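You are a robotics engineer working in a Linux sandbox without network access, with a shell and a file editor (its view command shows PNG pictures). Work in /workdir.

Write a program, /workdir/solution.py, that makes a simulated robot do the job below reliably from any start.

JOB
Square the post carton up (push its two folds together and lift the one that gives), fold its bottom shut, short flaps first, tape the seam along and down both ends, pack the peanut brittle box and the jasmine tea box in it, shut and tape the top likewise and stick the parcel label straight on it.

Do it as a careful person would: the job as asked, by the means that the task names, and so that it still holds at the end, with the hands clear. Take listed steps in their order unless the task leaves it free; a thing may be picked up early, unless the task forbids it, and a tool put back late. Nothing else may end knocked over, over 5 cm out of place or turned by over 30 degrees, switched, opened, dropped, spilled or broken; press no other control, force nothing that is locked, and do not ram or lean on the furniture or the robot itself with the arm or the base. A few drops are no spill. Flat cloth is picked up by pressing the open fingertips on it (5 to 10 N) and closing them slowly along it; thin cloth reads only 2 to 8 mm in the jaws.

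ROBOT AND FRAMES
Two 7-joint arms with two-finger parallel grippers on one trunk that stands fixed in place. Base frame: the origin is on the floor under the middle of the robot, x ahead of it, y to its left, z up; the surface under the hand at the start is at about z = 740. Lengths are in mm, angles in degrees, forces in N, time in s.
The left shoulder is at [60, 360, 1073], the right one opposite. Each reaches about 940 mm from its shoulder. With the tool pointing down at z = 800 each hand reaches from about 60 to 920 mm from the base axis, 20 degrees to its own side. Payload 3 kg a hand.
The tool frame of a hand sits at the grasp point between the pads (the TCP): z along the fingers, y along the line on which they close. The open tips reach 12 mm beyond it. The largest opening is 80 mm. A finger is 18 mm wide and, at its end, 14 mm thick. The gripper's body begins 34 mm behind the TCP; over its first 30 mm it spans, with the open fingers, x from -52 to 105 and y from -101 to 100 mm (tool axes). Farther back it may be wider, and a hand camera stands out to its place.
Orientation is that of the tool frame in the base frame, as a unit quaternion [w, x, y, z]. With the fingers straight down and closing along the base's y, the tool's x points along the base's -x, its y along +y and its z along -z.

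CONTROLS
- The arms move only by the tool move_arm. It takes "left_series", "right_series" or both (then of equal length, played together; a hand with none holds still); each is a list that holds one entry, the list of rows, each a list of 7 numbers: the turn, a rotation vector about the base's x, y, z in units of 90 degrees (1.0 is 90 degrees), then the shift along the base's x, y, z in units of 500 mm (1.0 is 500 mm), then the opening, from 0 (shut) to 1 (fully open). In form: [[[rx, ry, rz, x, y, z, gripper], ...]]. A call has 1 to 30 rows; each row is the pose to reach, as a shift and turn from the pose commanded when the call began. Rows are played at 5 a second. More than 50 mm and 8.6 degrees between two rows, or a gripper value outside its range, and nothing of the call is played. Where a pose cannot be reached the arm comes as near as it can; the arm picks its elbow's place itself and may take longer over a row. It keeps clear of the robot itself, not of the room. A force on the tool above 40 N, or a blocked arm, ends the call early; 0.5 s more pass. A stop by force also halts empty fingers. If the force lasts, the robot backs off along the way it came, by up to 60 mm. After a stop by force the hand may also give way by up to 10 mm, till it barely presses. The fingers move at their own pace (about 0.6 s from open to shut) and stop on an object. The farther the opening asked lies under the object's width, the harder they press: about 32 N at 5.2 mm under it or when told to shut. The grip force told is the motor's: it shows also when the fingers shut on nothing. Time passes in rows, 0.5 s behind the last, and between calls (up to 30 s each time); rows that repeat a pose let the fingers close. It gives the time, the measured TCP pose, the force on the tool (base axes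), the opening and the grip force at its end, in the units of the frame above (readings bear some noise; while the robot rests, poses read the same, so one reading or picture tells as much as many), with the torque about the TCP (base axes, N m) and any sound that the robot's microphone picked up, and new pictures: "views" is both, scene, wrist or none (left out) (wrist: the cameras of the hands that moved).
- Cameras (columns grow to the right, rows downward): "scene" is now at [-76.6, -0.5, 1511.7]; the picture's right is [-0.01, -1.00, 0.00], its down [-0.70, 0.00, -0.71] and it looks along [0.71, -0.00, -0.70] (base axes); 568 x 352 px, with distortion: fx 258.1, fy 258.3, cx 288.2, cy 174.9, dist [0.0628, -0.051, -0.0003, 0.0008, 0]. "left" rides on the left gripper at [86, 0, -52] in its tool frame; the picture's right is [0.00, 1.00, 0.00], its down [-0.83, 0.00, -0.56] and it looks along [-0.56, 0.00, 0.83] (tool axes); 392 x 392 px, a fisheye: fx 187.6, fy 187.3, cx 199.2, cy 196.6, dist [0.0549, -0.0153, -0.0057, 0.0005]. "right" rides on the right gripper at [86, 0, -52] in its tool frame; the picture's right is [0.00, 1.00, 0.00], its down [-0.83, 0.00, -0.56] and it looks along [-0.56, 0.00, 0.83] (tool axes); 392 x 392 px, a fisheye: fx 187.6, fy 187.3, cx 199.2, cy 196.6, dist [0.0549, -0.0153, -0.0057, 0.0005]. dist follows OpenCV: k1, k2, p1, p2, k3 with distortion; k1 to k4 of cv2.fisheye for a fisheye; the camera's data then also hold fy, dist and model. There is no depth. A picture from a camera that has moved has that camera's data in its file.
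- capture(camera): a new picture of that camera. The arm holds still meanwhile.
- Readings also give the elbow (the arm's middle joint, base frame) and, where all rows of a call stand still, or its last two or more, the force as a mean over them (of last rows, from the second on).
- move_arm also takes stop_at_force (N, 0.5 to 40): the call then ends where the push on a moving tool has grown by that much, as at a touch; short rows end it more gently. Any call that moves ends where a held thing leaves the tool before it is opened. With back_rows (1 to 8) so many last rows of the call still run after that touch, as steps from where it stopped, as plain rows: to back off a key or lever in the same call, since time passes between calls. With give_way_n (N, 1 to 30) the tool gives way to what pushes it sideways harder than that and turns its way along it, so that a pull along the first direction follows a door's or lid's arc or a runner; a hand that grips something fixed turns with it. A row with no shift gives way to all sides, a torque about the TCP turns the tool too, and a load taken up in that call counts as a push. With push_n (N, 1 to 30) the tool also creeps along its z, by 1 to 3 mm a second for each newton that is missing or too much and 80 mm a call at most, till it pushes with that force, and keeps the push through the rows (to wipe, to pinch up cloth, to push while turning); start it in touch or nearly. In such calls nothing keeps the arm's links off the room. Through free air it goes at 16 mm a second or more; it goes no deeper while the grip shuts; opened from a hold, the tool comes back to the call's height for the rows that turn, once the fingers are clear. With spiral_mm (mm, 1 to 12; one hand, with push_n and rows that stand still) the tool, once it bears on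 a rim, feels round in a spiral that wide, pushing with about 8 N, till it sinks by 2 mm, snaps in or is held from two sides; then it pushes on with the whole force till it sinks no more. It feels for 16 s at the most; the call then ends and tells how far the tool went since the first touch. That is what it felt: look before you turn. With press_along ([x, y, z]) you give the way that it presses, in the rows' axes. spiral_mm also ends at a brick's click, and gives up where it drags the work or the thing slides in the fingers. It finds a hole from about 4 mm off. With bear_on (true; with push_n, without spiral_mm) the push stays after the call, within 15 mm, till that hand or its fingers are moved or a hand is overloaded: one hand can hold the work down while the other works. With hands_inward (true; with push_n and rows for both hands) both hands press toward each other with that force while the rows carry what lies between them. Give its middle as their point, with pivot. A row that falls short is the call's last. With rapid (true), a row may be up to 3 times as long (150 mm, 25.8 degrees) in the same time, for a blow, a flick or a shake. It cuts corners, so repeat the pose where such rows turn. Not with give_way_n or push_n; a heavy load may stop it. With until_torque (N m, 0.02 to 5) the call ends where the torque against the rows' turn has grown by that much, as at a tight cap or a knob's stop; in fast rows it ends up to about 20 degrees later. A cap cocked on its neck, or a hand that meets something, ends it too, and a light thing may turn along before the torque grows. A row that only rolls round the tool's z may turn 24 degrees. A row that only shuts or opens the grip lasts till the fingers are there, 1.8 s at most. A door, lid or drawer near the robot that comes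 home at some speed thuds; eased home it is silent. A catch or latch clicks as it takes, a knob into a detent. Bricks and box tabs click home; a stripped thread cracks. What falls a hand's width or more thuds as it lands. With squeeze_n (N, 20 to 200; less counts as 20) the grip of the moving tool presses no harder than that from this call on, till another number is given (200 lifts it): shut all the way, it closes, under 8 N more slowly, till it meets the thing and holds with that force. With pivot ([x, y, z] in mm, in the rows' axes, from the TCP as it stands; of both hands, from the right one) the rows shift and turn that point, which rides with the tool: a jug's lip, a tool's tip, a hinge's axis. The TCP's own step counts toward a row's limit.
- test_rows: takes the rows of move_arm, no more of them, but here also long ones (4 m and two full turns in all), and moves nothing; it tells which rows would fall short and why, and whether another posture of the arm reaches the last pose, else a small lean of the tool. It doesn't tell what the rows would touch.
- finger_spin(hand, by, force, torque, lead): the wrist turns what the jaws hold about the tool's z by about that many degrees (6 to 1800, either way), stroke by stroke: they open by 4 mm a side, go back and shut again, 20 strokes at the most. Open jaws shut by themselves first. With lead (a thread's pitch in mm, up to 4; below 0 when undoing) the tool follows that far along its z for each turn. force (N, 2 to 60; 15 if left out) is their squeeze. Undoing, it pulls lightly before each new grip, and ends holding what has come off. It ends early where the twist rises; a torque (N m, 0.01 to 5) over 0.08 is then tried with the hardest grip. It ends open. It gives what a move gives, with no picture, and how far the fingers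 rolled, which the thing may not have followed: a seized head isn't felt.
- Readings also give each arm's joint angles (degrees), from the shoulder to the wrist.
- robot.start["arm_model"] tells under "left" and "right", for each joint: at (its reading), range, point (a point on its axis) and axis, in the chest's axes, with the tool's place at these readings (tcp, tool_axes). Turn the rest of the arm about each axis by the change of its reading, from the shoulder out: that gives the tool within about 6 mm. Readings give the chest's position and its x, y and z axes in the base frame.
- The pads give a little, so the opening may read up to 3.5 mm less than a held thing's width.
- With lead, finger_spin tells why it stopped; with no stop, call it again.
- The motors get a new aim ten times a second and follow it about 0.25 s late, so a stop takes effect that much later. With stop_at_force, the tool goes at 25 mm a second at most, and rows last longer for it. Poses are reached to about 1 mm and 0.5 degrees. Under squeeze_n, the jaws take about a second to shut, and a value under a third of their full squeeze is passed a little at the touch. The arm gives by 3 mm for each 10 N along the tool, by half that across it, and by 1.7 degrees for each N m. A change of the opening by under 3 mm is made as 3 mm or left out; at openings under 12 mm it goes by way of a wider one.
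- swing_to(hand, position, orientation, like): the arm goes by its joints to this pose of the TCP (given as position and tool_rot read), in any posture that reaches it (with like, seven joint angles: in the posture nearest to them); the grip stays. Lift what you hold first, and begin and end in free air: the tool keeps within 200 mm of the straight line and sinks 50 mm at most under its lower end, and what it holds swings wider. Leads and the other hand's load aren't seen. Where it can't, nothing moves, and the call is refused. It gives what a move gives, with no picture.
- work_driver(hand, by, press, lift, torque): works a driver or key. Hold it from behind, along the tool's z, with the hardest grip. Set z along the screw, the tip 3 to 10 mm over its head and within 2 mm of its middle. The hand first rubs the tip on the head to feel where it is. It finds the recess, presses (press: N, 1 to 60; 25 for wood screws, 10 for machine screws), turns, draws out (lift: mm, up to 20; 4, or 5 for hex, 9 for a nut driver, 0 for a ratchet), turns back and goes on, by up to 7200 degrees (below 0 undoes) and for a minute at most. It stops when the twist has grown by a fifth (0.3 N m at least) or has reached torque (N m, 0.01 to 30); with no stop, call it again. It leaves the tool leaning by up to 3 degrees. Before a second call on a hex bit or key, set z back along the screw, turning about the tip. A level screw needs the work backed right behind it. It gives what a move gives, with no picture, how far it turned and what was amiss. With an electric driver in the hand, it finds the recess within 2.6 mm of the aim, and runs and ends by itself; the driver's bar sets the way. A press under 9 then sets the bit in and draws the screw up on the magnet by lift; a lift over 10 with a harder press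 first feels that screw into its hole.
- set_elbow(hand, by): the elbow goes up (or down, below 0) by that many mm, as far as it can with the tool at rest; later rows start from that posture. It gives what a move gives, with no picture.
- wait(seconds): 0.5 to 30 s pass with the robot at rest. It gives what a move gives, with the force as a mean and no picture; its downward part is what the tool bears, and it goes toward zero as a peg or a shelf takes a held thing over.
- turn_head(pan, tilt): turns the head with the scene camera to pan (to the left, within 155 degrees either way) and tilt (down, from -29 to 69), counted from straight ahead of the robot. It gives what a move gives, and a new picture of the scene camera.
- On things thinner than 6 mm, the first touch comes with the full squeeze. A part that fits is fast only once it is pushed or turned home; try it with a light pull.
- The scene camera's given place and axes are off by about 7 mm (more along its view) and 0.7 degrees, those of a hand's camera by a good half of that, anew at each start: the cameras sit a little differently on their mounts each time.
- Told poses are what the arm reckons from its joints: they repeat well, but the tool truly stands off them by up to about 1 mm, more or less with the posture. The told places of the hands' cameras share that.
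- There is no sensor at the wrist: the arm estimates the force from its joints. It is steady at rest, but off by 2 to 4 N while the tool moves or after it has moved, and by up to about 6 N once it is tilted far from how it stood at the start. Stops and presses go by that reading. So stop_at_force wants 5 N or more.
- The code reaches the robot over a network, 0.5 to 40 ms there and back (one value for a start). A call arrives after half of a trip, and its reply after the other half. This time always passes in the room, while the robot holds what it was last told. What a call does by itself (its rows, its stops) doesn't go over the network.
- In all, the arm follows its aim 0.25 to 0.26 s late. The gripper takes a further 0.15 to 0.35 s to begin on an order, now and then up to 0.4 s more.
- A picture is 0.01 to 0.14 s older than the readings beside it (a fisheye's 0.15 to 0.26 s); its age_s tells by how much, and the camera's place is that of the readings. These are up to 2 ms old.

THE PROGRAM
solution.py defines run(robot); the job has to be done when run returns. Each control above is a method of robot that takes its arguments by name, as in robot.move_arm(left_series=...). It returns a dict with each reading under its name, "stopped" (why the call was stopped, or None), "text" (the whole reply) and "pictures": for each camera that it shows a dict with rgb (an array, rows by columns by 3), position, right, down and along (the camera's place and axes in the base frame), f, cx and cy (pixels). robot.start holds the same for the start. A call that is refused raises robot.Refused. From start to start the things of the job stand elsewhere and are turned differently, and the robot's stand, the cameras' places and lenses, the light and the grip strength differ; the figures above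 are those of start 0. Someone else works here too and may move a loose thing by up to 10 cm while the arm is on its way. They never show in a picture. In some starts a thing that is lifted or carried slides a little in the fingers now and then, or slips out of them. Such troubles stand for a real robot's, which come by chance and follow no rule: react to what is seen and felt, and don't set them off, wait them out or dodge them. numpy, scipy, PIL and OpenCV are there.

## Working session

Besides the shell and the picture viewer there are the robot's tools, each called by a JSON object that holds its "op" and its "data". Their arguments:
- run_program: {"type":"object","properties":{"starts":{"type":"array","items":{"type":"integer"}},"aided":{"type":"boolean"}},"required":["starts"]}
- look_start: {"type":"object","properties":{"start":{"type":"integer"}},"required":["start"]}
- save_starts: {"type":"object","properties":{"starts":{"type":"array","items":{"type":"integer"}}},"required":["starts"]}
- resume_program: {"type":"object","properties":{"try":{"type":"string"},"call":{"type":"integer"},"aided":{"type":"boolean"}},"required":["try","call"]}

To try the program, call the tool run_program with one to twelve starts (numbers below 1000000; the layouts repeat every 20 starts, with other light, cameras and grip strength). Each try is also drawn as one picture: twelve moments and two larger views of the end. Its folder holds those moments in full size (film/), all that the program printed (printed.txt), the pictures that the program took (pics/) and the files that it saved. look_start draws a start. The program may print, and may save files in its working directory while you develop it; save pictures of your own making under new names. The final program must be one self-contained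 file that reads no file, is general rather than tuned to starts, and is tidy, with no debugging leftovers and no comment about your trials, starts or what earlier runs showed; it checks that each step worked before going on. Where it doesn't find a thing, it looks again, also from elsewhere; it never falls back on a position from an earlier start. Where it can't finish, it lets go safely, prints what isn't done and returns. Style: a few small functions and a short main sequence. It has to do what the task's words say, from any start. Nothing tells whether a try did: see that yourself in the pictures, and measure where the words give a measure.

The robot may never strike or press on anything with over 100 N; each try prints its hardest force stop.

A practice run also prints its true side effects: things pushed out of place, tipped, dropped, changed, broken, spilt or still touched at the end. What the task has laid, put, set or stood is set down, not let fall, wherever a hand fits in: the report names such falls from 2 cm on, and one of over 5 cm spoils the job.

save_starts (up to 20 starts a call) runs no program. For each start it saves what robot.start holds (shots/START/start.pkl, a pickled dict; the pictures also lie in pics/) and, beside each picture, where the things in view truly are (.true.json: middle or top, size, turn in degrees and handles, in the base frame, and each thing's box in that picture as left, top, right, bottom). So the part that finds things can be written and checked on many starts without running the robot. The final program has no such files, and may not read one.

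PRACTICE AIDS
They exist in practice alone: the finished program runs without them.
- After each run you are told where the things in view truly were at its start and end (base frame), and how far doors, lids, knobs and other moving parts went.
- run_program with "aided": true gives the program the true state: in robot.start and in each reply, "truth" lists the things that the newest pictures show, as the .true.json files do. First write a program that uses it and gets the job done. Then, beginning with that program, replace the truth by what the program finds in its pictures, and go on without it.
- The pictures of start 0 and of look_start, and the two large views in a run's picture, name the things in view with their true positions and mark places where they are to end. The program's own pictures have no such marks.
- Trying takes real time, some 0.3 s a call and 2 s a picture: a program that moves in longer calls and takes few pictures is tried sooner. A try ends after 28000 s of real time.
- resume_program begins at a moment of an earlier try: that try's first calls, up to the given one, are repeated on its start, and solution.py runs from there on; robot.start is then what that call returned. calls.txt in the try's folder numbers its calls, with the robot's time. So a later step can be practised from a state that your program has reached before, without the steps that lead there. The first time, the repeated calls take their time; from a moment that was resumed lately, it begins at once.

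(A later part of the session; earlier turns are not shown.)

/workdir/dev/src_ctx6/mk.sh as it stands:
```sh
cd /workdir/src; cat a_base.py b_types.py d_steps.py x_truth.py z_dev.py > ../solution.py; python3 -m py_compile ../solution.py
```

{"op": "resume_program", "data": {"try": "088_start29", "call": 230}}

```text
start 29: the program ran to its end; ended at 447 s after 13 calls; force stops 0; side effects: pc carton back bottom is still touched; pc carton front bottom is still touched; picture: runs/089_start29/film.png
truly, at the start (base frame, mm): post carton middle [569.0, -109.0, 742.0], turned -100.0 degrees; peanut brittle box middle [418.0, 150.0, 758.0], turned 177.0 degrees; post carton inside top [525.0, -101.0, 818.0], turned -100.0 degrees; jasmine tea box middle [503.0, 292.0, 760.0], turned -157.0 degrees; parcel label middle [584.0, 135.0, 815.0], turned -94.0 degrees; post carton back top flap middle [630.0, -273.0, 751.0], turned to 0.0 degrees (shut 90.0, open 0.0); post carton back wall middle [542.0, -257.0, 751.0], turned to 178.0 degrees (shut 90.0, open 0.0); post carton back bottom flap middle [455.0, -241.0, 751.0], turned to 0.0 degrees (shut 90.0, open 0.0); post carton front top flap middle [656.0, -125.0, 742.0], turned to 0.0 degrees (shut 90.0, open 0.0); leaflet middle [824.0, -150.0, 873.0], turned -92.0 degrees; post carton left top flap middle [659.0, -90.0, 748.0], turned to 0.0 degrees (shut 90.0, open 0.0); post carton left wall middle [575.0, -75.0, 748.0], turned to 2.0 degrees (shut 90.0, open 0.0); red tape gun middle [499.0, -435.0, 769.0], turned -6.0 degrees; post carton front bottom flap middle [482.0, -93.0, 742.0], turned to 0.0 degrees (shut 90.0, open 0.0); post carton left bottom flap middle [492.0, -59.0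, 748.0], turned to 0.0 degrees (shut 90.0, open 0.0); label feeder middle [610.0, 133.0, 777.0], turned -94.0 degrees
truly, at the end (base frame, mm): post carton middle [554.0, -291.0, 866.0], turned 11.0 degrees; peanut brittle box middle [418.0, 150.0, 758.0], turned 177.0 degrees; post carton inside top [539.0, -215.0, 911.0], turned 11.0 degrees; jasmine tea box middle [503.0, 292.0, 760.0], turned -157.0 degrees; parcel label middle [584.0, 135.0, 815.0], turned -94.0 degrees; post carton left bottom flap middle [467.0, -229.0, 913.0], turned to 90.0 degrees (shut 90.0, open 0.0); post carton left wall middle [429.0, -236.0, 866.0], turned to 89.9 degrees (shut 90.0, open 0.0); post carton front bottom flap middle [546.0, -253.0, 917.0], turned to 90.3 degrees (shut 90.0, open 0.0); post carton back bottom flap middle [532.0, -177.0, 917.0], turned to 90.3 degrees (shut 90.0, open 0.0); post carton back wall middle [525.0, -140.0, 866.0], turned to 90.1 degrees (shut 90.0, open 0.0); post carton left top flap middle [429.0, -236.0, 781.0], turned to 0.0 degrees (shut 90.0, open 0.0); post carton right bottom flap middle [611.0, -201.0, 913.0], turned to 90.0 degrees (shut 90.0, open 0.0); post carton back top flap middle [525.0, -140.0, 778.0], turned to 0.6 degrees (shut 90.0, open 0.0); post carton right wall middle [649.0, -194.0, 866.0], turned to 89.9 degrees (shut 90.0, open 0.0); post carton right top flap middle [649.0, -194.0, 782.0], turned to 0.0 degrees (shut 90.0, open 0.0); leaflet middle [824.0, -150.0, 873.0], turned -92.0 degrees
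truly, parts that move: post carton back top flap turns from 90 (shut) to 0 (open) degrees: 0 at the start, -2 to 2.5 on the way, 0.6 at the end; post carton back wall turns from 90 (shut) to 0 (open) degrees: 178 at the start, 90.1 to 178 on the way, 90.1 at the end; post carton back bottom flap turns from 90 (shut) to 0 (open) degrees: 0 at the start, -1.9 to 90.3 on the way, 90.3 at the end; post carton front top flap turns from 90 (shut) to 0 (open) degrees: 0 at the start, 0 to 3.2 on the way, 1 at the end; post carton left top flap turns from 90 (shut) to 0 (open) degrees: 0 at the start, 0 to 0 on the way, 0 at the end; post carton left wall turns from 90 (shut) to 0 (open) degrees: 2 at the start, 2 to 89.9 on the way, 89.9 at the end; post carton front bottom flap turns from 90 (shut) to 0 (open) degrees: 0 at the start, -1.5 to 90.3 on the way, 90.3 at the end; post carton left bottom flap turns from 90 (shut) to 0 (open) degrees: 0 at the start, 0 to 122.4 on the way, 90 at the end
#119 tail [1.0, 0.99, 0.99, 0.98, 0.99, 0.99, 0.99, 1.0, 1.01]
#119 DONE 447.2
```

```bash
cd /workdir; ls; ls src dev; cat src/mk.sh; wc -l src/*.py
```

```text
__pycache__
dev
pics
runs
shots
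solution.py
src
start0
dev:
all.sh
c1.py
c2.py
c3.py
c4.py
c4b.py
c5.py
c6.py
c7.py
c8.py
cam.py
crop.py
dry.py
dry2.py
ev.py
farx.sh
fl.py
g1.py
g2.py
k1.py
k10.py
k2.py
k3.py
k4.py
k5.py
k6.py
k7.py
k8.py
k9.py
kin.py
last.py
lay.py
lib0.py
lib1.py
mont.py
p1.py
rep.sh
sg.py
sq.py
src_ctx6
sub.py
sv.py
sw.py
t1.py
t2.py
t3.py
t4.py
t5.py
t6.py
tp.py
v.py
world.py
z1.py
z2.py
z3.py

src:
a_base.py
b_types.py
c2_moving.py
c_vision.py
d_steps.py
e_main.py
extra.py
mk.sh
x_dev.py
x_truth.py
z_dev.py
z_whole.py
# usage: mk.sh [run_dir step [last [tries]]]   dev build;  mk.sh final
cd /workdir/src
if [ "$1" = final ]; then cat a_base.py b_types.py c_vision.py c2_moving.py d_steps.py e_main.py | grep -v '^ *note(' > ../solution.py
else
cat a_base.py b_types.py c_vision.py c2_moving.py d_steps.py e_main.py x_dev.py > ../solution.py
if [ -n "$1" ] && [ "$1" != - ]; then echo "RESUME='$(cat ../runs/$1/state$2.txt)'" >> ../solution.py; grep "STEP $2 " ../runs/$1/log.txt; else echo "RESUME=None" >> ../solution.py; fi
echo "LAST=${3:-99}; TRIES=${4:-4}" >> ../solution.py
[ -f extra.py ] && cat extra.py >> ../solution.py
fi
python3 -m py_compile ../solution.py
  217 src/a_base.py
   35 src/b_types.py
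  280 src/c2_moving.py
  224 src/c_vision.py
  596 src/d_steps.py
   47 src/e_main.py
   17 src/extra.py
   57 src/x_dev.py
   61 src/x_truth.py
   36 src/z_dev.py
   20 src/z_whole.py
 1590 total
```

```bash
cd /workdir/src; cat a_base.py b_types.py
```

```text
"""Squares up a post carton, shuts and tapes its bottom, packs it, shuts and tapes its top, and labels it.

Lengths are in mm and angles in degrees. A pose is (position, rotation matrix, opening in mm) of a hand.
"""
from collections import namedtuple
from functools import partial
from itertools import product

import cv2
import numpy as np
from scipy.ndimage import map_coordinates
from scipy.optimize import least_squares
from scipy.spatial.transform import Rotation

HANDS = ("left", "right")
X, Y, Z = np.eye(3)
TABLE = 740.0
BOARD = 3.5                         # thickness of the card
LENGTH, WIDTH, DEPTH = 220.0, 150.0, 101.0
FLAP = 75.0
END, SIDE = 111.5, 76.75            # from the carton's middle to the hinges of its short and long flaps
SHORT_DROP = 4.0                    # the short flaps hinge that much nearer to the middle of the walls
FLAPS = ("left", "right", "near", "far")
BOTTOM_UP = TABLE + FLAP + DEPTH + 1    # heights of the upper hinges
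UPRIGHT = TABLE + BOARD / 2 + DEPTH
TIP = 12.0                          # the fingertips reach that far beyond the TCP


class Failed(Exception):
    """A step did not work."""


# ---------------------------------------------------------------- geometry

def vec(*values):
    return np.array(values, float)


def unit(v):
    return np.asarray(v, float) / np.linalg.norm(v)


def sin(angle):
    return np.sin(np.radians(angle))


def cos(angle):
    return np.cos(np.radians(angle))


def turn(axis, angle):
    return Rotation.from_rotvec(unit(axis) * np.radians(angle)).as_matrix()


def heading(yaw):
    """The level directions along and to the left of a yaw."""
    return vec(cos(yaw), sin(yaw), 0), vec(-sin(yaw), cos(yaw), 0)


def bearing(v):
    return np.degrees(np.arctan2(v[1], v[0]))


def tool(z, y):
    """The tool's rotation with the fingers along z, closing along y."""
    z = unit(z)
    y = unit(y - z * np.dot(y, z))
    return np.column_stack([np.cross(y, z), y, z])


def put(spot, rotation, point, opening=None):
    """The pose that puts a spot of the hand (tool frame) at a point."""
    return point - rotation @ vec(*spot), rotation, opening


def shifted(pose, shift):
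    return (pose[0] + shift, *pose[1:])


def opened(pose, opening):
    return pose[0], pose[1], opening


# ---------------------------------------------------------------- the arms

DOWN = tool(-Z, Y)
CLEAR = 1090.0                      # at this height a hand is clear of everything on the table
LENS = 86, 0, -52
SHOULDER = {"left": vec(60, 360, 1073), "right": vec(60, -360, 1073)}
PARKED = {"left": (vec(380, 330, 1120), DOWN, None), "right": (vec(380, -560, 1120), DOWN, None)}
POSTURE = {                         # joint angles that keep each task away from the joints' ends
    "left parked": [0, -43, 0, 150, 0, 73, 0], "right parked": [-30, -32, 0, 142, 0, 69, -30],
    "pinch": [80, 45, -10, 105, -115, 70, 68], "fold": [19, 42, 16, 96, 108, 61, -144],
    "hold seam": [89, 44, -39, 85, -21, 37, 78], "hold side": [43, 44, 0, 81, 59, 35, -91],
    "above": [-15, 0, 15, 118, 22, 66, 78], "pinch side": [75, 25, -10, 121, -106, 74, -30],
    "left clamp": [16, 25, 16, 119, 113, 66, -150], "right clamp": [-8, 22, -21, 124, 70, 111, -151],
    "left spread": [52, 33, -11, 89, 42, 43, -73], "right spread": [35, 4, -38, 127, 40, 57, -117],
    "stick label": [48, 36, 3, 100, -61, 32, 11], "pinch label": [45, 25, -5, 115, -100, 45, 45],
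    "pack": [65, 15, -35, 112, 45, 50, 100], "rim": [50, 33, -5, 75, -10, 60, 55],
}


class Arms:
    """Plays waypoints on the robot and keeps track of what was commanded."""

    def __init__(self, robot):
        self.robot, self.state = robot, robot.start
        self.pose = {hand: (*self.measured(hand), min(80.0, self.width(hand))) for hand in HANDS}
        self.taken = {}             # for a hand that holds something, the pose and posture in which it took it

    def measured(self, hand):
        w, x, y, z = self.state[hand + "_tool_rot"]
        return vec(*self.state[hand + "_position"]), Rotation.from_quat([x, y, z, w]).as_matrix()

    def width(self, hand):
        return self.state[hand + "_grip_width"]

    def rows(self, waypoints, step, swivel):
        """Even rows through the waypoints; the hands pass theirs together."""
        now = {hand: self.pose[hand] for hand in waypoints}
        rows = {hand: [] for hand in waypoints}
        for k in range(max(map(len, waypoints.values()))):
            legs = {}
            for hand, poses in waypoints.items():
                p, r, opening = poses[min(k, len(poses) - 1)]
                legs[hand] = p - now[hand][0], Rotation.from_matrix(r @ now[hand][1].T).as_rotvec(), opening
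            count = max(max(np.linalg.norm(d) / step, np.degrees(np.linalg.norm(v)) / swivel) for d, v, _ in legs.values())
            for hand, (d, v, opening) in legs.items():
                p, r, before = now[hand]
                for t in np.linspace(0, 1, max(1, int(np.ceil(count))) + 1)[1:]:
                    now[hand] = p + d * t, Rotation.from_rotvec(v * t).as_matrix() @ r, before if opening is None else opening
                    rows[hand].append(now[hand])
        return rows

    def move(self, step=40.0, swivel=7.5, hold=0, left=None, right=None, **options):
        """Moves through a pose or a list of poses for each hand. Returns why it ended early, or None."""
        waypoints = {hand: poses if isinstance(poses, list) else [poses]
                     for hand, poses in zip(HANDS, (left, right)) if poses is not None}
        rows = {hand: r + r[-1:] * hold for hand, r in self.rows(waypoints, step, swivel).items()}
        for first in range(0, len(next(iter(rows.values()))), 30):
            series = {}
            for hand in rows:
                p0, r0, _ = self.pose[hand]
                part = rows[hand][first:first + 30]
                series[hand + "_series"] = [[[*map(float, Rotation.from_matrix(r @ r0.T).as_rotvec() / (np.pi / 2)),
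                                              *map(float, (p - p0) / 500), float(opening / 80)] for p, r, opening in part]]
                self.pose[hand] = part[-1]
            self.state = self.robot.move_arm(views="none", **series, **options)
            reason = self.state["stopped"] or next((v for k, v in self.state.items() if "out of reach" in k), None)
            if reason or "push_n" in options:
                for hand in HANDS if reason else rows:
                    self.pose[hand] = (*self.measured(hand), self.pose[hand][2])
            if reason:
                return reason
        return None

    def go(self, **arguments):
        """A move that has to reach its end."""
        reason = self.move(**arguments)
        if reason:
            raise Failed(reason)

    def rise(self, hand, height, **arguments):
        """Straight up to that height, unless the hand is higher."""
        if self.pose[hand][0][2] < height - 1:
            self.go(**{hand: shifted(self.pose[hand], Z * (height - self.pose[hand][0][2]))}, **arguments)

    def touch(self, hand, pose, force=6):
        """Creeps toward the pose until the hand touches. Returns how far short of the pose that was."""
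        reason = self.move(step=3, stop_at_force=force, **{hand: pose})
        if not reason or "force" not in reason:
            raise Failed(reason or "the %s hand touched nothing" % hand)
        return np.linalg.norm(self.pose[hand][0] - pose[0])

    def bear_down(self, hand, force):
        self.go(hold=8, push_n=force, press_along=[0, 0, -1], bear_on=True, **{hand: self.pose[hand]})

    def grip(self, hand, opening, squeeze=200):
        self.taken.pop(hand, None)
        self.go(hold=3, squeeze_n=squeeze, **{hand: opened(self.pose[hand], opening)})

    def holds(self, hand, force=2):
        return self.width(hand) > 1.5 and self.state[hand + "_gripper_force"] > force

    def take(self, hand, name, thinnest, thickest, openings=(0,)):
        """Grips a thing; one that could be crushed, by steps and no further than it takes to hold it."""
        grasp = self.pose[hand]
        for opening in openings:
            self.grip(hand, opening, 20 if opening else 200)
            if self.holds(hand, 7):
                break
        if not (self.holds(hand) and thinnest < self.width(hand) < thickest):
            self.grip(hand, grasp[2])
            raise Failed("the %s is not between the fingers" % name)
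        self.taken[hand] = grasp, list(self.state[hand + "_joint angles"])

    def swing(self, hand, pose, like):
        """Goes to the pose by the joints, in the posture nearest to the angles given; if need be by way of its parking place."""
        if pose[2] is not None and pose[2] != self.pose[hand][2]:
            self.grip(hand, pose[2])
        try:
            self.swing_straight(hand, pose, like)
        except self.robot.Refused:
            self.swing_straight(hand, PARKED[hand], POSTURE[hand + " parked"])
            self.swing_straight(hand, pose, like)

    def swing_straight(self, hand, pose, like):
        x, y, z, w = map(float, Rotation.from_matrix(pose[1]).as_quat())
        self.state = self.robot.swing_to(hand=hand, position=[*map(float, pose[0])], orientation=[w, x, y, z], like=like)
        self.pose[hand] = (*self.measured(hand), self.pose[hand][2])
        if self.state["stopped"]:
            raise Failed(self.state["stopped"])

    def picture(self, camera):
        return self.robot.capture(camera=camera)["pictures"][camera]


class Carton(namedtuple("Carton", "middle yaw hinge skew flaps", defaults=(90.0, (0.0, 0.0, 0.0, 0.0)))):
    """The standing carton: its middle on the floor plan, the yaw of its seam, the height of its long flaps' hinges,
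    the angle between its walls, and how far the left, right, near and far flap are folded in."""

    @property
    def along(self):
        return heading(self.yaw)[0]

    @property
    def across(self):
        return heading(self.yaw)[1]

    def at(self, x, y, z):
        return self.middle + self.along * x + self.across * y + Z * (self.hinge + z)

    def folded(self, **angles):
        return self._replace(flaps=tuple(angles.get(name, angle) for name, angle in zip(FLAPS, self.flaps)))


class Thing(namedtuple("Thing", "middle yaw size")):
    """An upright block on the table."""

    def outline(self):
        steps = np.linspace(-0.5, 0.5, 9)
        ring = [(a, b, 0) for t in steps for s in (-0.5, 0.5) for a, b in ((t, s), (s, t))]
        return self.middle + (np.array(ring) * self.size) @ turn(Z, self.yaw).T + Z * TABLE

    def gap(self, points):
        """How near the points come to it; below zero they are in it. Heights are sure, so a gap above counts fourfold."""
        local = (points - self.middle) @ turn(Z, self.yaw)
        outside = np.abs(local[:, :2]) - vec(*self.size[:2]) / 2
        aside = np.linalg.norm(np.maximum(outside, 0), axis=1) + np.minimum(outside.max(axis=1), 0)
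        return np.maximum(aside, 4 * (local[:, 2] - TABLE - self.size[2])).min()
```

```bash
cd /workdir/src; cat c_vision.py
```

```text
# ---------------------------------------------------------------- shapes
# A shape is an array of blocks; a block is a corner and the three edges that leave it.

CORNERS = np.array([(1, *corner) for corner in product((0, 1), repeat=3)], float)
EDGES = np.array([(1, *np.roll((t, *ends), k)) for k in range(3) for ends in product((0, 1), repeat=2)
                  for t in np.linspace(0.03, 0.97, 16)])


def block(middle, size, yaw=0):
    edges = (turn(Z, yaw) * size).T
    return np.array([[middle - edges.sum(axis=0) / 2, *edges]])


def placed(shape, x, y, yaw):
    shape = shape @ turn(Z, yaw).T
    shape[:, 0] += x, y, TABLE
    return shape


def tube(skew, upper=(0, 0, 0, 0), lower=(0, 0, 0, 0)):
    """The carton about its middle, with its walls along z. Its flaps are folded in by these angles."""
    slant = heading(skew)[0]
    walls = ((X, Y, slant * WIDTH / 2), (X, -Y, -slant * WIDTH / 2),
             (slant, np.cross(Z, slant), -X * LENGTH / 2), (slant, np.cross(slant, Z), X * LENGTH / 2))
    blocks = []
    for k, (way, outward, middle) in enumerate(walls):
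        span, height = (LENGTH, DEPTH) if k < 2 else (WIDTH, DEPTH - 2 * SHORT_DROP)
        blocks.append([middle - way * span / 2 - Z * height / 2, way * span, outward * BOARD, Z * height])
        for up, angle in (Z, upper[k]), (-Z, lower[k]):
            face, width = outward * cos(angle) + up * sin(angle), span - 2 * BOARD
            corner = middle + (outward - face) * BOARD / 2 + up * height / 2 - way * width / 2
            blocks.append([corner, way * width, face * BOARD, (up * cos(angle) - outward * sin(angle)) * FLAP])
    return np.array(blocks)


def lying_shape(x, y, yaw, skew):
    """The carton on a long wall; with little skew it is flat."""
    shape = tube(skew) @ np.array([-Y, Z, -X])
    shape[:, 0, 2] += WIDTH / 2 * sin(skew) + BOARD
    return placed(shape, x, y, yaw)


def standing_shape(hinge, x, y, yaw, skew, *flaps):
    shape = tube(skew, flaps, [0 if hinge > TABLE + DEPTH + 20 else 90] * 4)
    shape[:, 0, 2] += hinge - TABLE - DEPTH / 2
    return placed(shape, x, y, yaw)


def on_end_shape(x, y, yaw, *flaps):
    """The carton on a short wall, its open end toward the robot."""
    shape = tube(90, flaps, [90] * 4) @ np.array([Z, Y, -X])
    shape[:, 0, 2] += LENGTH / 2 + BOARD
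    return placed(shape, x, y, yaw)


Kind = namedtuple("Kind", "size blocks colour yaws")
PEANUT, TEA, GUN, LABEL = "peanut brittle box", "jasmine tea box", "tape gun", "parcel label"
KINDS = {
    PEANUT: Kind((110, 52, 36), block(Z * 18, (110, 52, 36)), "yellow", range(0, 180, 10)),
    TEA: Kind((80, 50, 40), block(Z * 20, (80, 50, 40)), "green", range(0, 180, 10)),
    GUN: Kind((306, 124, 58), np.vstack([block(vec(-89, -17, 29), (128, 22, 30))] + [
        block(vec(34, 10, 47), (102, 27.3, 20), yaw) for yaw in range(0, 180, 30)]), "gun", range(-180, 180, 10)),
    LABEL: Kind((114, 76, 75), block(Z * 75, (114, 76, 0.2)), "white", range(-60, 61, 10)),
}


# ---------------------------------------------------------------- finding shapes in pictures

def project(picture, points):
    x, y, z = np.moveaxis((points - picture["position"]) @ picture["axes"].T, -1, 0)
    k = picture["dist"]
    if picture["model"] == "fisheye":
        radius = np.hypot(x, y) + 1e-9
        angle = np.arctan2(radius, z)
        scale = np.polyval([*k[::-1], 1], np.minimum(angle, 1.4) ** 2) * angle / radius
    else:
        scale = np.polyval([k[4], k[1], k[0], 1], np.minimum((x ** 2 + y ** 2) / z ** 2, 2)) / z
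    return np.float32(x * scale * picture["f"] + picture["cx"]), np.float32(y * scale * picture["fy"] + picture["cy"])


def colours_at(picture, points):
    return cv2.remap(np.float32(picture["rgb"]), *project(picture, points), cv2.INTER_LINEAR)


def grid(xs, ys, z=TABLE):
    return np.stack(np.meshgrid(xs, ys, [z]), -1)[:, :, 0]


def remounted(picture, error):
    """The picture with its camera shifted along and turned about its own axes."""
    axes = Rotation.from_rotvec(-np.radians(error[3:])).as_matrix() @ picture["axes"]
    return dict(picture, position=picture["position"] + error[:3] @ picture["axes"], axes=axes)


def table_grey(picture):
    """The commonest hue on the table is that of its grey top."""
    rgb = cv2.blur(colours_at(picture, grid(np.arange(520, 760, 4), np.arange(-750, 350, 4))), (3, 3)).reshape(-1, 3)
    rgb = rgb[rgb.min(axis=1) > 40]
    hues = np.log(rgb[:, ::2] / rgb[:, 1:2])
    return np.median(rgb[max((np.linalg.norm(hues - hue, axis=1) < 0.05 for hue in hues[::50]), key=np.sum)], axis=0)


def coloured(rgb, colour):
    """Marks the pixels of a colour; the table's grey is 1."""
    r, g, b = np.moveaxis(rgb + 0.02, -1, 0)
    warmth = (r - b) / (r + b)
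    return {"card": (warmth > 0.14) & (g > 0.55 * r) & (r > 0.08), "gun": (warmth > 0.15) & (g < 0.71 * r) & (r > 0.15),
            "yellow": (warmth > 0.33) & (g > 0.72 * r) & (r > 0.5), "green": (g > 1.12 * r) & (g > 1.1 * b),
            "white": (b > 1.3) & (abs(warmth) < 0.2)}[colour]


def square(reach, pitch):
    return np.ones([int(reach / pitch) * 2 + 1] * 2)


class Plan:
    """The part of a picture round a shape, laid out on a level plane, with the pixels of one colour marked."""

    def __init__(self, picture, shape, colour, margin, pitch):
        corners = (CORNERS @ shape).reshape(-1, 3)
        self.picture, self.pitch, self.origin = picture, pitch, Z * corners[:, 2].mean()
        seen = self.pixels(corners) * pitch
        low, high = seen.min(axis=0) - margin, seen.max(axis=0) + margin
        self.origin[:2] = low
        self.rgb = colours_at(picture, grid(np.arange(low[0], high[0], pitch), np.arange(low[1], high[1], pitch), self.origin[2]))
        self.mask = cv2.medianBlur(np.uint8(coloured(self.rgb, colour)), 3)
        if colour != "card":                    # fills the print in
            self.mask = cv2.morphologyEx(self.mask, cv2.MORPH_CLOSE, square(7, pitch))
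        if colour == "yellow" and corners[:, 2].min() < TABLE + 1:      # in glare or shade it looks like card
            self.mask |= cv2.dilate(self.mask, square(18, pitch)) & cv2.medianBlur(np.uint8(coloured(self.rgb, "card")), 3)

    def pixels(self, points):
        eye = self.picture["position"]
        rays = points - eye
        return (eye + rays * (self.origin[2] - eye[2]) / np.minimum(rays[..., 2:], -20) - self.origin)[..., :2] / self.pitch

    def cover(self, shape):
        image = np.zeros_like(self.mask)
        for corners in self.pixels(CORNERS @ shape):
            cv2.fillConvexPoly(image, cv2.convexHull(np.int32(corners * 16)), 1, shift=4)
        return image

    def depth(self, mask):
        """How far each pixel lies inside a mask, in mm."""
        inside, outside = (np.minimum(cv2.distanceTransform(m, cv2.DIST_L2, 5), 500) for m in (mask, 1 - mask))
        return cv2.GaussianBlur(inside - outside, (0, 0), 1) * self.pitch

    def sample(self, image, points):
        return map_coordinates(image, self.pixels(points).T[::-1], output=float, order=1, mode="nearest")

    def outline(self, shape):
        """Which points of a shape's edges make its outline."""
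        long_enough = np.repeat(np.linalg.norm(shape[:, 1:], axis=2) > 10, len(EDGES) // 3)
        cover = cv2.morphologyEx(self.cover(shape), cv2.MORPH_CLOSE, square(5, self.pitch))
        return long_enough & (self.sample(self.depth(cover), (EDGES @ shape).reshape(-1, 3)) < 1.6 * self.pitch)


def search(plan, shape, guess, yaws):
    """The values (x, y, yaw, ...) at which a shape matches the marked pixels best."""
    best = -1, guess
    for yaw in yaws:
        cover = plan.cover(shape(*guess[:2], yaw, *guess[3:]))
        x, y, w, h = cv2.boundingRect(cv2.dilate(cover, np.ones((9, 9))))
        scores = cv2.matchTemplate(np.float32(plan.mask), np.float32(cover[y:y + h, x:x + w]), cv2.TM_CCOEFF_NORMED)
        _, score, _, (u, v) = cv2.minMaxLoc(scores)
        if score > best[0]:
            best = score, vec(guess[0] + (u - x) * plan.pitch, guess[1] + (v - y) * plan.pitch, yaw, *guess[3:])
    return best[1]


def fit(plans, shape_in, guess, spread):
    """Fits a shape's outline to the marked pixels. Returns its values and the share of the outline that agrees."""
    depths = [plan.depth(plan.mask) for plan in plans]
    guess, spread = np.r_[guess, 0], np.r_[spread, 0.5]         # the last value is the margin that blur adds
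    values = guess

    def misses(values):
        return np.concatenate([plan.sample(depth, (EDGES @ shape_in(plan, values[:-1])).reshape(-1, 3)[outline])
                               for plan, depth, outline in zip(plans, depths, outlines)]) - values[-1]

    for reach in vec(8, 4, 2, 1.5) * plans[0].pitch:
        outlines = [plan.outline(shape_in(plan, values[:-1])) for plan in plans]
        values = least_squares(lambda v: np.r_[np.tanh(misses(v) / reach) * reach, 3 * (v - guess) / spread],
                               values, x_scale=spread, ftol=1e-4, max_nfev=25).x
    return values[:-1], np.mean(abs(misses(values)) < 2 * reach)


def locate(picture, shape, colour, guess, spread, reach, yaws):
    """Looks for a shape within reach of a guess. Returns its values and the share of its outline that agrees."""
    pitch = np.clip(np.linalg.norm(picture["position"] - (*guess[:2], TABLE)) / picture["f"] * 0.65, 1, 3)
    for margin in reach, 50:
        guess = search(Plan(picture, shape(*guess), colour, margin, 3.5), shape, guess, yaws)
        plan = Plan(picture, shape(*guess), colour, 70, pitch)
        for k in np.flatnonzero(spread[3:] >= 10) + 3:       # folds that may stand at any angle
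            trials = [np.r_[guess[:k], guess[k] + step, guess[k + 1:]] for step in range(-90, 91, 10) if -70 < guess[k] + step < 100]
            guess = min(trials, key=lambda v: np.sum(plan.cover(shape(*v)) != plan.mask) * pitch ** 2 + 15 * abs(v[k] - guess[k]))
    return fit([plan], lambda _, values: shape(*values), guess, spread)


def calibrate(pictures, flat, spread):
    """Finds how a camera sits on its mount from its pictures of the flat carton. Returns that, the carton and the agreement."""
    def as_seen(plan, values):
        told, true = plan.picture, remounted(plan.picture, values[4:])
        shape = lying_shape(*values[:4])
        shape[:, 0] -= true["position"]
        shape = shape @ true["axes"].T @ told["axes"]
        shape[:, 0] += told["position"]
        return shape

    plans = [Plan(picture, lying_shape(*flat), "card", 60, 1.25 if picture["model"] == "fisheye" else 3) for picture in pictures]
    values, share = fit(plans, as_seen, np.r_[flat, np.zeros(6)], spread)
    return values[4:], values[:4], share


def edge_across(picture, xs, ys, levels):
    """The line (slope, x at y = 0) across the table on which the brightness rises most clearly between two levels."""
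    def rises(slope):
        points = grid(xs, ys)
        points[..., 0] += (points[..., 1] - ys.mean()) * slope
        blue = np.clip(colours_at(picture, points)[..., 2], *levels)
        return (blue[:, 4:] - blue[:, :-4]).mean(axis=0)

    slope = max(np.arange(-0.45, 0.46, 0.015), key=lambda slope: rises(slope).max())
    return vec(slope, xs[rises(slope).argmax() + 2] - ys.mean() * slope)
```

```bash
cd /workdir/src; cat c2_moving.py
```

```text
# ---------------------------------------------------------------- moving about

def overhand(hand, pose):
    """A plain posture, elbow up, for a pose with the fingers more or less down."""
    side = 1 if hand == "left" else -1
    shoulder = -bearing(pose[0] - SHOULDER[hand])
    return [side * shoulder, 15, 0, 110, 0, 60, (side * (shoulder + bearing(pose[1][:, 1]) - 90) + 209) % 360 - 209]


def stretch(hand, pose):
    """How far the wrist is from the shoulder."""
    return np.linalg.norm(pose[0] - pose[1][:, 2] * 210 - SHOULDER[hand])


def at_height(pose, height):
    return shifted(pose, Z * (height - pose[0][2]))


def park(arms, *hands):
    for hand in hands:
        if np.linalg.norm(arms.pose[hand][0] - PARKED[hand][0]) > 5:
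            if arms.pose[hand][0][2] < CLEAR:
                arms.move(**{hand: at_height(arms.pose[hand], CLEAR)})
            arms.swing(hand, PARKED[hand], POSTURE[hand + " parked"])


def set_down(arms, hand, grasp):
    """Lowers what the hand holds till it stands, and lets go."""
    arms.go(step=20, **{hand: opened(shifted(grasp, Z * 15), None)})
    arms.move(step=3, stop_at_force=6, **{hand: opened(shifted(grasp, -Z * 5), None)})
    arms.grip(hand, grasp[2])


def back_off(arms):
    """Leaves the hands empty and out of the way."""
    arms.state = arms.robot.wait(seconds=1)
    for hand in "right", "left":
        if hand in arms.taken and arms.holds(hand):
            grasp, posture = arms.taken[hand]
            arms.rise(hand, 1000, step=25)
            arms.swing(hand, opened(at_height(grasp, max(1000, grasp[0][2] + 40)), None), posture)
            set_down(arms, hand, grasp)
        arms.taken.pop(hand, None)
        if arms.pose[hand][0][2] < CLEAR:
            arms.move(step=10, **{hand: shifted(arms.pose[hand], -arms.pose[hand][1][:, 2] * 40)})
        park(arms, hand)


def leaning(along, angle):
    """Fingers down and closing along a line; the hand leans to the right of it, which raises its camera."""
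    return turn(along, angle) @ tool(-Z, along)


def from_side(along, side, pitch):
    """Pointing across the carton from its left (side 1) or right (-1), pitched down, the camera below."""
    return tool(-Z * sin(pitch) - np.cross(Z, along) * side * cos(pitch), along * side)


def pitched(ahead):
    """Closing vertically, and pitched to keep the hand's body off the table."""
    return tool(ahead - Z, Z)


def overlook(hand, point, roll=0):
    """A pose within reach from which the hand's camera looks down at a point of the floor plan."""
    way = (point - SHOULDER[hand])[:2]
    ahead, left = heading(bearing(way))
    back = max(130, np.linalg.norm(way) - 540)
    sight = ahead * back - Z * 320
    rotation = turn(sight, roll) @ turn(left, 24 - bearing((320, back))) @ tool(-Z, left)
    return put(LENS, rotation, point + Z * TABLE - sight, 80)


def room(pose, others):
    """How near the lowest points of the hand come to the other things."""
    points = [(x, y, -34) for x in (-20, 20) for y in range(-100, 101, 10)]
    points += [(x, side * (pose[2] / 2 + y), z) for x in (-9, 9) for side in (-1, 1) for y, z in ((14, 12), (19, -2), (32, -20))]
    points += [(x, y, -40) for x in (-52, 60, 100) for y in (-16, 0, 16)] + [(44 * cos(a), 44 * sin(a), -105) for a in range(0, 360, 30)]
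    return min(other.gap(pose[0] + np.array(points) @ pose[1].T) for other in others)


# ---------------------------------------------------------------- looking

TABLE_MIDDLE = vec(650, -150)
GRIP, ROLLER = vec(-33, -17, 0), vec(141.5, -50.5, 0)   # in the gun's frame: x to its head, z up as it lies
HANDLE = 22.0                                           # its width


def gun_grasp(gun):
    return gun.middle + turn(Z, gun.yaw) @ GRIP + Z * (TABLE + 29), turn(Z, gun.yaw) @ DOWN, 50


class Eyes:
    """Finds things with the cameras and remembers where it saw them last."""

    def __init__(self, arms):
        self.arms, self.grey, self.mount = arms, {}, {}
        self.things, self.gun_rests = {}, []
        self.flat = self.box = self.front = self.leaflet = None

    def picture(self, camera):
        picture = self.arms.picture(camera)
        picture["axes"] = np.array([picture[axis] for axis in ("right", "down", "along")])
        if camera not in self.grey:
            self.grey[camera] = table_grey(picture)
        return remounted(dict(picture, rgb=picture["rgb"] / self.grey[camera]), self.mount.get(camera, np.zeros(6)))

    def overview(self):
        park(self.arms, *HANDS)
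        return self.picture("scene")

    def view(self, hand, pose, like=None):
        """The hand camera's picture from a pose."""
        self.arms.rise(hand, min(CLEAR, pose[0][2]) - 60)
        position, rotation, _ = self.arms.pose[hand]
        if np.linalg.norm(pose[0] - position) > 300 or Rotation.from_matrix(pose[1] @ rotation.T).magnitude() > 0.5:
            self.arms.swing(hand, pose, like or overhand(hand, pose))
        self.arms.go(hold=2, **{hand: pose})
        return self.picture(hand)

    def from_above(self, height, x, y, yaw, *_):
        along, across = heading(yaw)
        return self.view("right", (vec(x, y, height) - across * 70, leaning(along, 20), 80), POSTURE["above"])

    def find(self, name, shape, colour, guess, spread, yaws, look):
        """Looks from near at where a thing should be; if it is not there, searches the table and looks again."""
        for _ in range(5):
            values, share = locate(look(*guess), shape, colour, guess, spread, 130, yaws)
            if share > 0.55 and np.linalg.norm(values[:2] - guess[:2]) < 40:
                return values
            if share <= 0.55:
                values, share = locate(self.overview(), shape, colour, np.r_[TABLE_MIDDLE, guess[2:]], spread, 650, yaws)
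            if share > 0.55:
                guess = values
        raise Failed("the %s is not to be seen" % name)

    def calibrate(self):
        """The flat carton shows how each camera sits on its mount."""
        self.mount = {}
        self.arms.state = self.arms.robot.turn_head(pan=-10, tilt=47)
        flat, _ = locate(self.overview(), lying_shape, "card", vec(*TABLE_MIDDLE, 0, 2), vec(30, 30, 10, 0.1), 650, range(-45, 46, 5))
        for hand in HANDS:
            self.picture(hand)
        mount, place = {}, vec(30, 30, 10, 0.1)
        for camera in "right", "left", "scene":
            if camera == "scene":
                pictures, slack = [self.overview()], (5, 5, 9, 0.6, 0.6, 0.6)
            else:
                pictures = [self.view(camera, overlook(camera, vec(*flat[:2], 0), roll)) for roll in (-70, 0, 70)]
                slack = 3, 3, 5, 0.3, 0.3, 0.3
                park(self.arms, camera)
            if camera == "right":
                flat, _ = locate(pictures[1], lying_shape, "card", flat, place, 130, range(-45, 46, 5))
            mount[camera], flat, share = calibrate(pictures, flat, np.r_[place, slack])
            if share < 0.7:
                raise Failed("the flat carton is not to be seen")
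            place = np.full(4, 0.1)
        self.mount, self.flat = mount, flat

    def survey(self):
        scene = self.overview()
        self.front = edge_across(scene, np.arange(250, 580, 3), np.arange(-400, 250, 5), (0.5, 0.9))
        self.leaflet = edge_across(scene, np.arange(660, 1020, 3), np.arange(-420, -120, 5), (0.85, 1.15))
        for name, kind in KINDS.items():
            (x, y, yaw), share = locate(scene, partial(placed, kind.blocks), kind.colour, vec(*TABLE_MIDDLE, 0), vec(30, 30, 15), 650, kind.yaws)
            self.things[name] = Thing(vec(x, y, 0), yaw, kind.size)
            if share < 0.6:
                self.thing(name)

    def thing(self, name):
        def look(x, y, yaw):
            thing = Thing(vec(x, y, 0), yaw, kind.size)
            if name == GUN:
                return self.view("right", shifted(gun_grasp(thing), Z * 240))
            return self.view("left", overlook("left", thing.middle))

        kind, last = KINDS[name], self.things[name]
        x, y, yaw = self.find(name, partial(placed, kind.blocks), kind.colour, vec(*last.middle[:2], last.yaw), vec(30, 30, 15), kind.yaws, look)
        self.things[name] = Thing(vec(x, y, 0), yaw, kind.size)
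        return self.things[name]

    def obstacles(self, *but):
        """The blocks that the loose things and the label's feeder take up."""
        parts = {LABEL: [(0, 0, (114, 76, 75.5)), (26, 0, (120, 118, 75.5))],
                 GUN: [(-89, -17, (128, 24, 45)), (34, 10, (98, 98, 58)), (115, -35, (80, 56, 58))]}
        return [Thing(thing.middle + turn(Z, thing.yaw) @ (x, y, 0), thing.yaw, size)
                for name, thing in self.things.items() if name not in but for x, y, size in parts.get(name, [(0, 0, thing.size)])]

    def lying(self, *expected):
        """The middle, yaw and skew of the carton on its side."""
        self.flat = self.find("carton", lying_shape, "card", vec(*expected) if expected else self.flat, vec(30, 30, 10, 10),
                              range(-45, 46, 5), partial(self.from_above, 1050))
        return vec(*self.flat[:2], 0), self.flat[2], self.flat[3]

    def on_end(self, middle, yaw):
        """The middle, yaw and left flap's angle of the carton on its end."""
        values = self.find("carton", on_end_shape, "card", vec(*middle[:2], yaw, 0, 0, 0, 0), vec(30, 30, 10, 5, 5, 5, 5),
                           range(-45, 46, 5), partial(self.from_above, 1120))
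        return vec(*values[:2], 0), values[2], values[3]

    def standing(self, expected=None):
        box = self.box = expected or self.box
        x, y, yaw, skew, *flaps = self.find(
            "carton", partial(standing_shape, box.hinge), "card", vec(*box.middle[:2], box.yaw, box.skew, *box.flaps),
            vec(30, 30, 10, 3, 10, 10, 10, 10), box.yaw + np.arange(-40, 41, 4), partial(self.from_above, box.hinge + 215))
        self.box = Carton(vec(x, y, 0), yaw, box.hinge, skew, tuple(flaps))
        return self.box

    def on_carton(self, name, height):
        """Where a thing lies in or on the carton, in the carton's frame (x, y, yaw), or None. Looks from aside, for the glare."""
        kind, box = KINDS[name], self.box
        blocks = kind.blocks + np.outer((1, 0, 0, 0), Z * height)
        picture = self.from_above(box.hinge + 215, *box.at(-90, 0, 0)[:2], box.yaw)
        (x, y, yaw), share = locate(picture, partial(placed, blocks), kind.colour, vec(*box.middle[:2], 0), vec(30, 30, 15), 90, kind.yaws)
        x, y, _ = (vec(x, y, 0) - box.middle) @ turn(Z, box.yaw)
        return (x, y, yaw - box.yaw) if share > 0.55 and abs(x) < LENGTH / 2 and abs(y) < WIDTH / 2 else None

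    def label_on_parcel(self):
        return self.on_carton(LABEL, self.standing().hinge + BOARD / 2 - TABLE - KINDS[LABEL].size[2])

    def taped(self):
        """Whether tape, which is redder than the card beside it, runs along the seam and down both ends."""
        def redness(spots, *offsets):
            points = [[box.at(end * x, offset + y, z) for x, z in spots] for offset in offsets for y in range(-10, 11, 2)]
            r, g, b = colours_at(picture, np.array(points)).mean(axis=(0, 1))
            return r * r / (g * b)

        box = self.standing(self.box.folded(left=90, right=90))
        for end in -1, 1:
            picture = self.view("right", (box.at(end * 130, 0, 200), tool(-Z, -end * box.across), 80))
            for spots in [(x, 2) for x in range(70, 103, 2)], [(END + 2, -z) for z in range(16, 39, 2)]:
                note("taped", end, redness(spots, 0) / redness(spots, -48, 48))
                if redness(spots, 0) < 1.12 * redness(spots, -48, 48):
                    return False
        return True

    def handle_distance(self):
        """How far the gun's handle is from the right camera, going by how wide it looks."""
        picture = self.picture("right")
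        points = picture["position"] + grid(np.arange(-8, 9, 2), np.arange(-30, 30, 0.1), 40) @ self.arms.measured("right")[1].T
        r, g, _ = colours_at(picture, points).T
        return 40 * HANDLE / max(1, np.median(np.sum(r > 1.8 * g, axis=1)) / 10)


# ---------------------------------------------------------------- choosing places

def slabs(*slabs):
    """Points that fill level rectangles (x from, x to, y from, y to, height)."""
    return np.vstack([grid(np.linspace(x0, x1, (x1 - x0) // 25 + 2), np.linspace(y0, y1, (y1 - y0) // 25 + 2), TABLE + z).reshape(-1, 3)
                      for x0, x1, y0, y1, z in slabs])


# What the carton and the hands sweep round the place where it is squared up, and round the one where it is packed.
SQUARING = slabs((-126, 126, -187, 187, 0), (-15, 15, -210, 279, 10), (-15, 15, -253, 295, 45), (-100, 100, -221, 221, 47), (-15, 15, -260, 305, 62))
WORKING = slabs((-125, 125, -90, 90, 0), (-320, -100, 0, 103, 47), (-180, 20, 0, 158, 64), (-85, -55, -175, 175, 47))


def roomiest(eyes, sweep, wished, yaw, margins):
    """The place (middle, yaw) near the wished one where a sweep is clear of all things and further margins are kept."""
    obstacles, sweep = eyes.obstacles(), sweep @ turn(Z, yaw).T

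    def cost(middle):
        x, y, _ = middle
        gaps = [other.gap(middle + sweep) for other in obstacles]
        gaps += margins(x - np.polyval(eyes.front, y), np.polyval(eyes.leaflet, y - 60) - x,
                        *(np.linalg.norm((middle - SHOULDER[hand])[:2]) for hand in HANDS))
        return sum(min(gap - 12, 0) ** 2 for gap in gaps) + np.linalg.norm(middle - wished) / 2

    return min(wished + grid(np.arange(-130, 71, 10), np.arange(-100, 131, 10), 0).reshape(-1, 3), key=cost), yaw


def squaring_place(eyes):
    return roomiest(eyes, SQUARING, vec(600, -290, 0), 0, lambda edge, leaflet, left, right: [edge - 70, leaflet - 136, 885 - left])


def working_place(eyes):
    middle, yaw = roomiest(eyes, WORKING, vec(595, -240, 0), 7, lambda edge, leaflet, left, right: [edge - 100, leaflet - 178, 830 - left, right - 482])
    return middle, yaw + np.clip((585 - middle[0]) / 8, 0, 6)       # near the robot, the right elbow needs the seam turned
```

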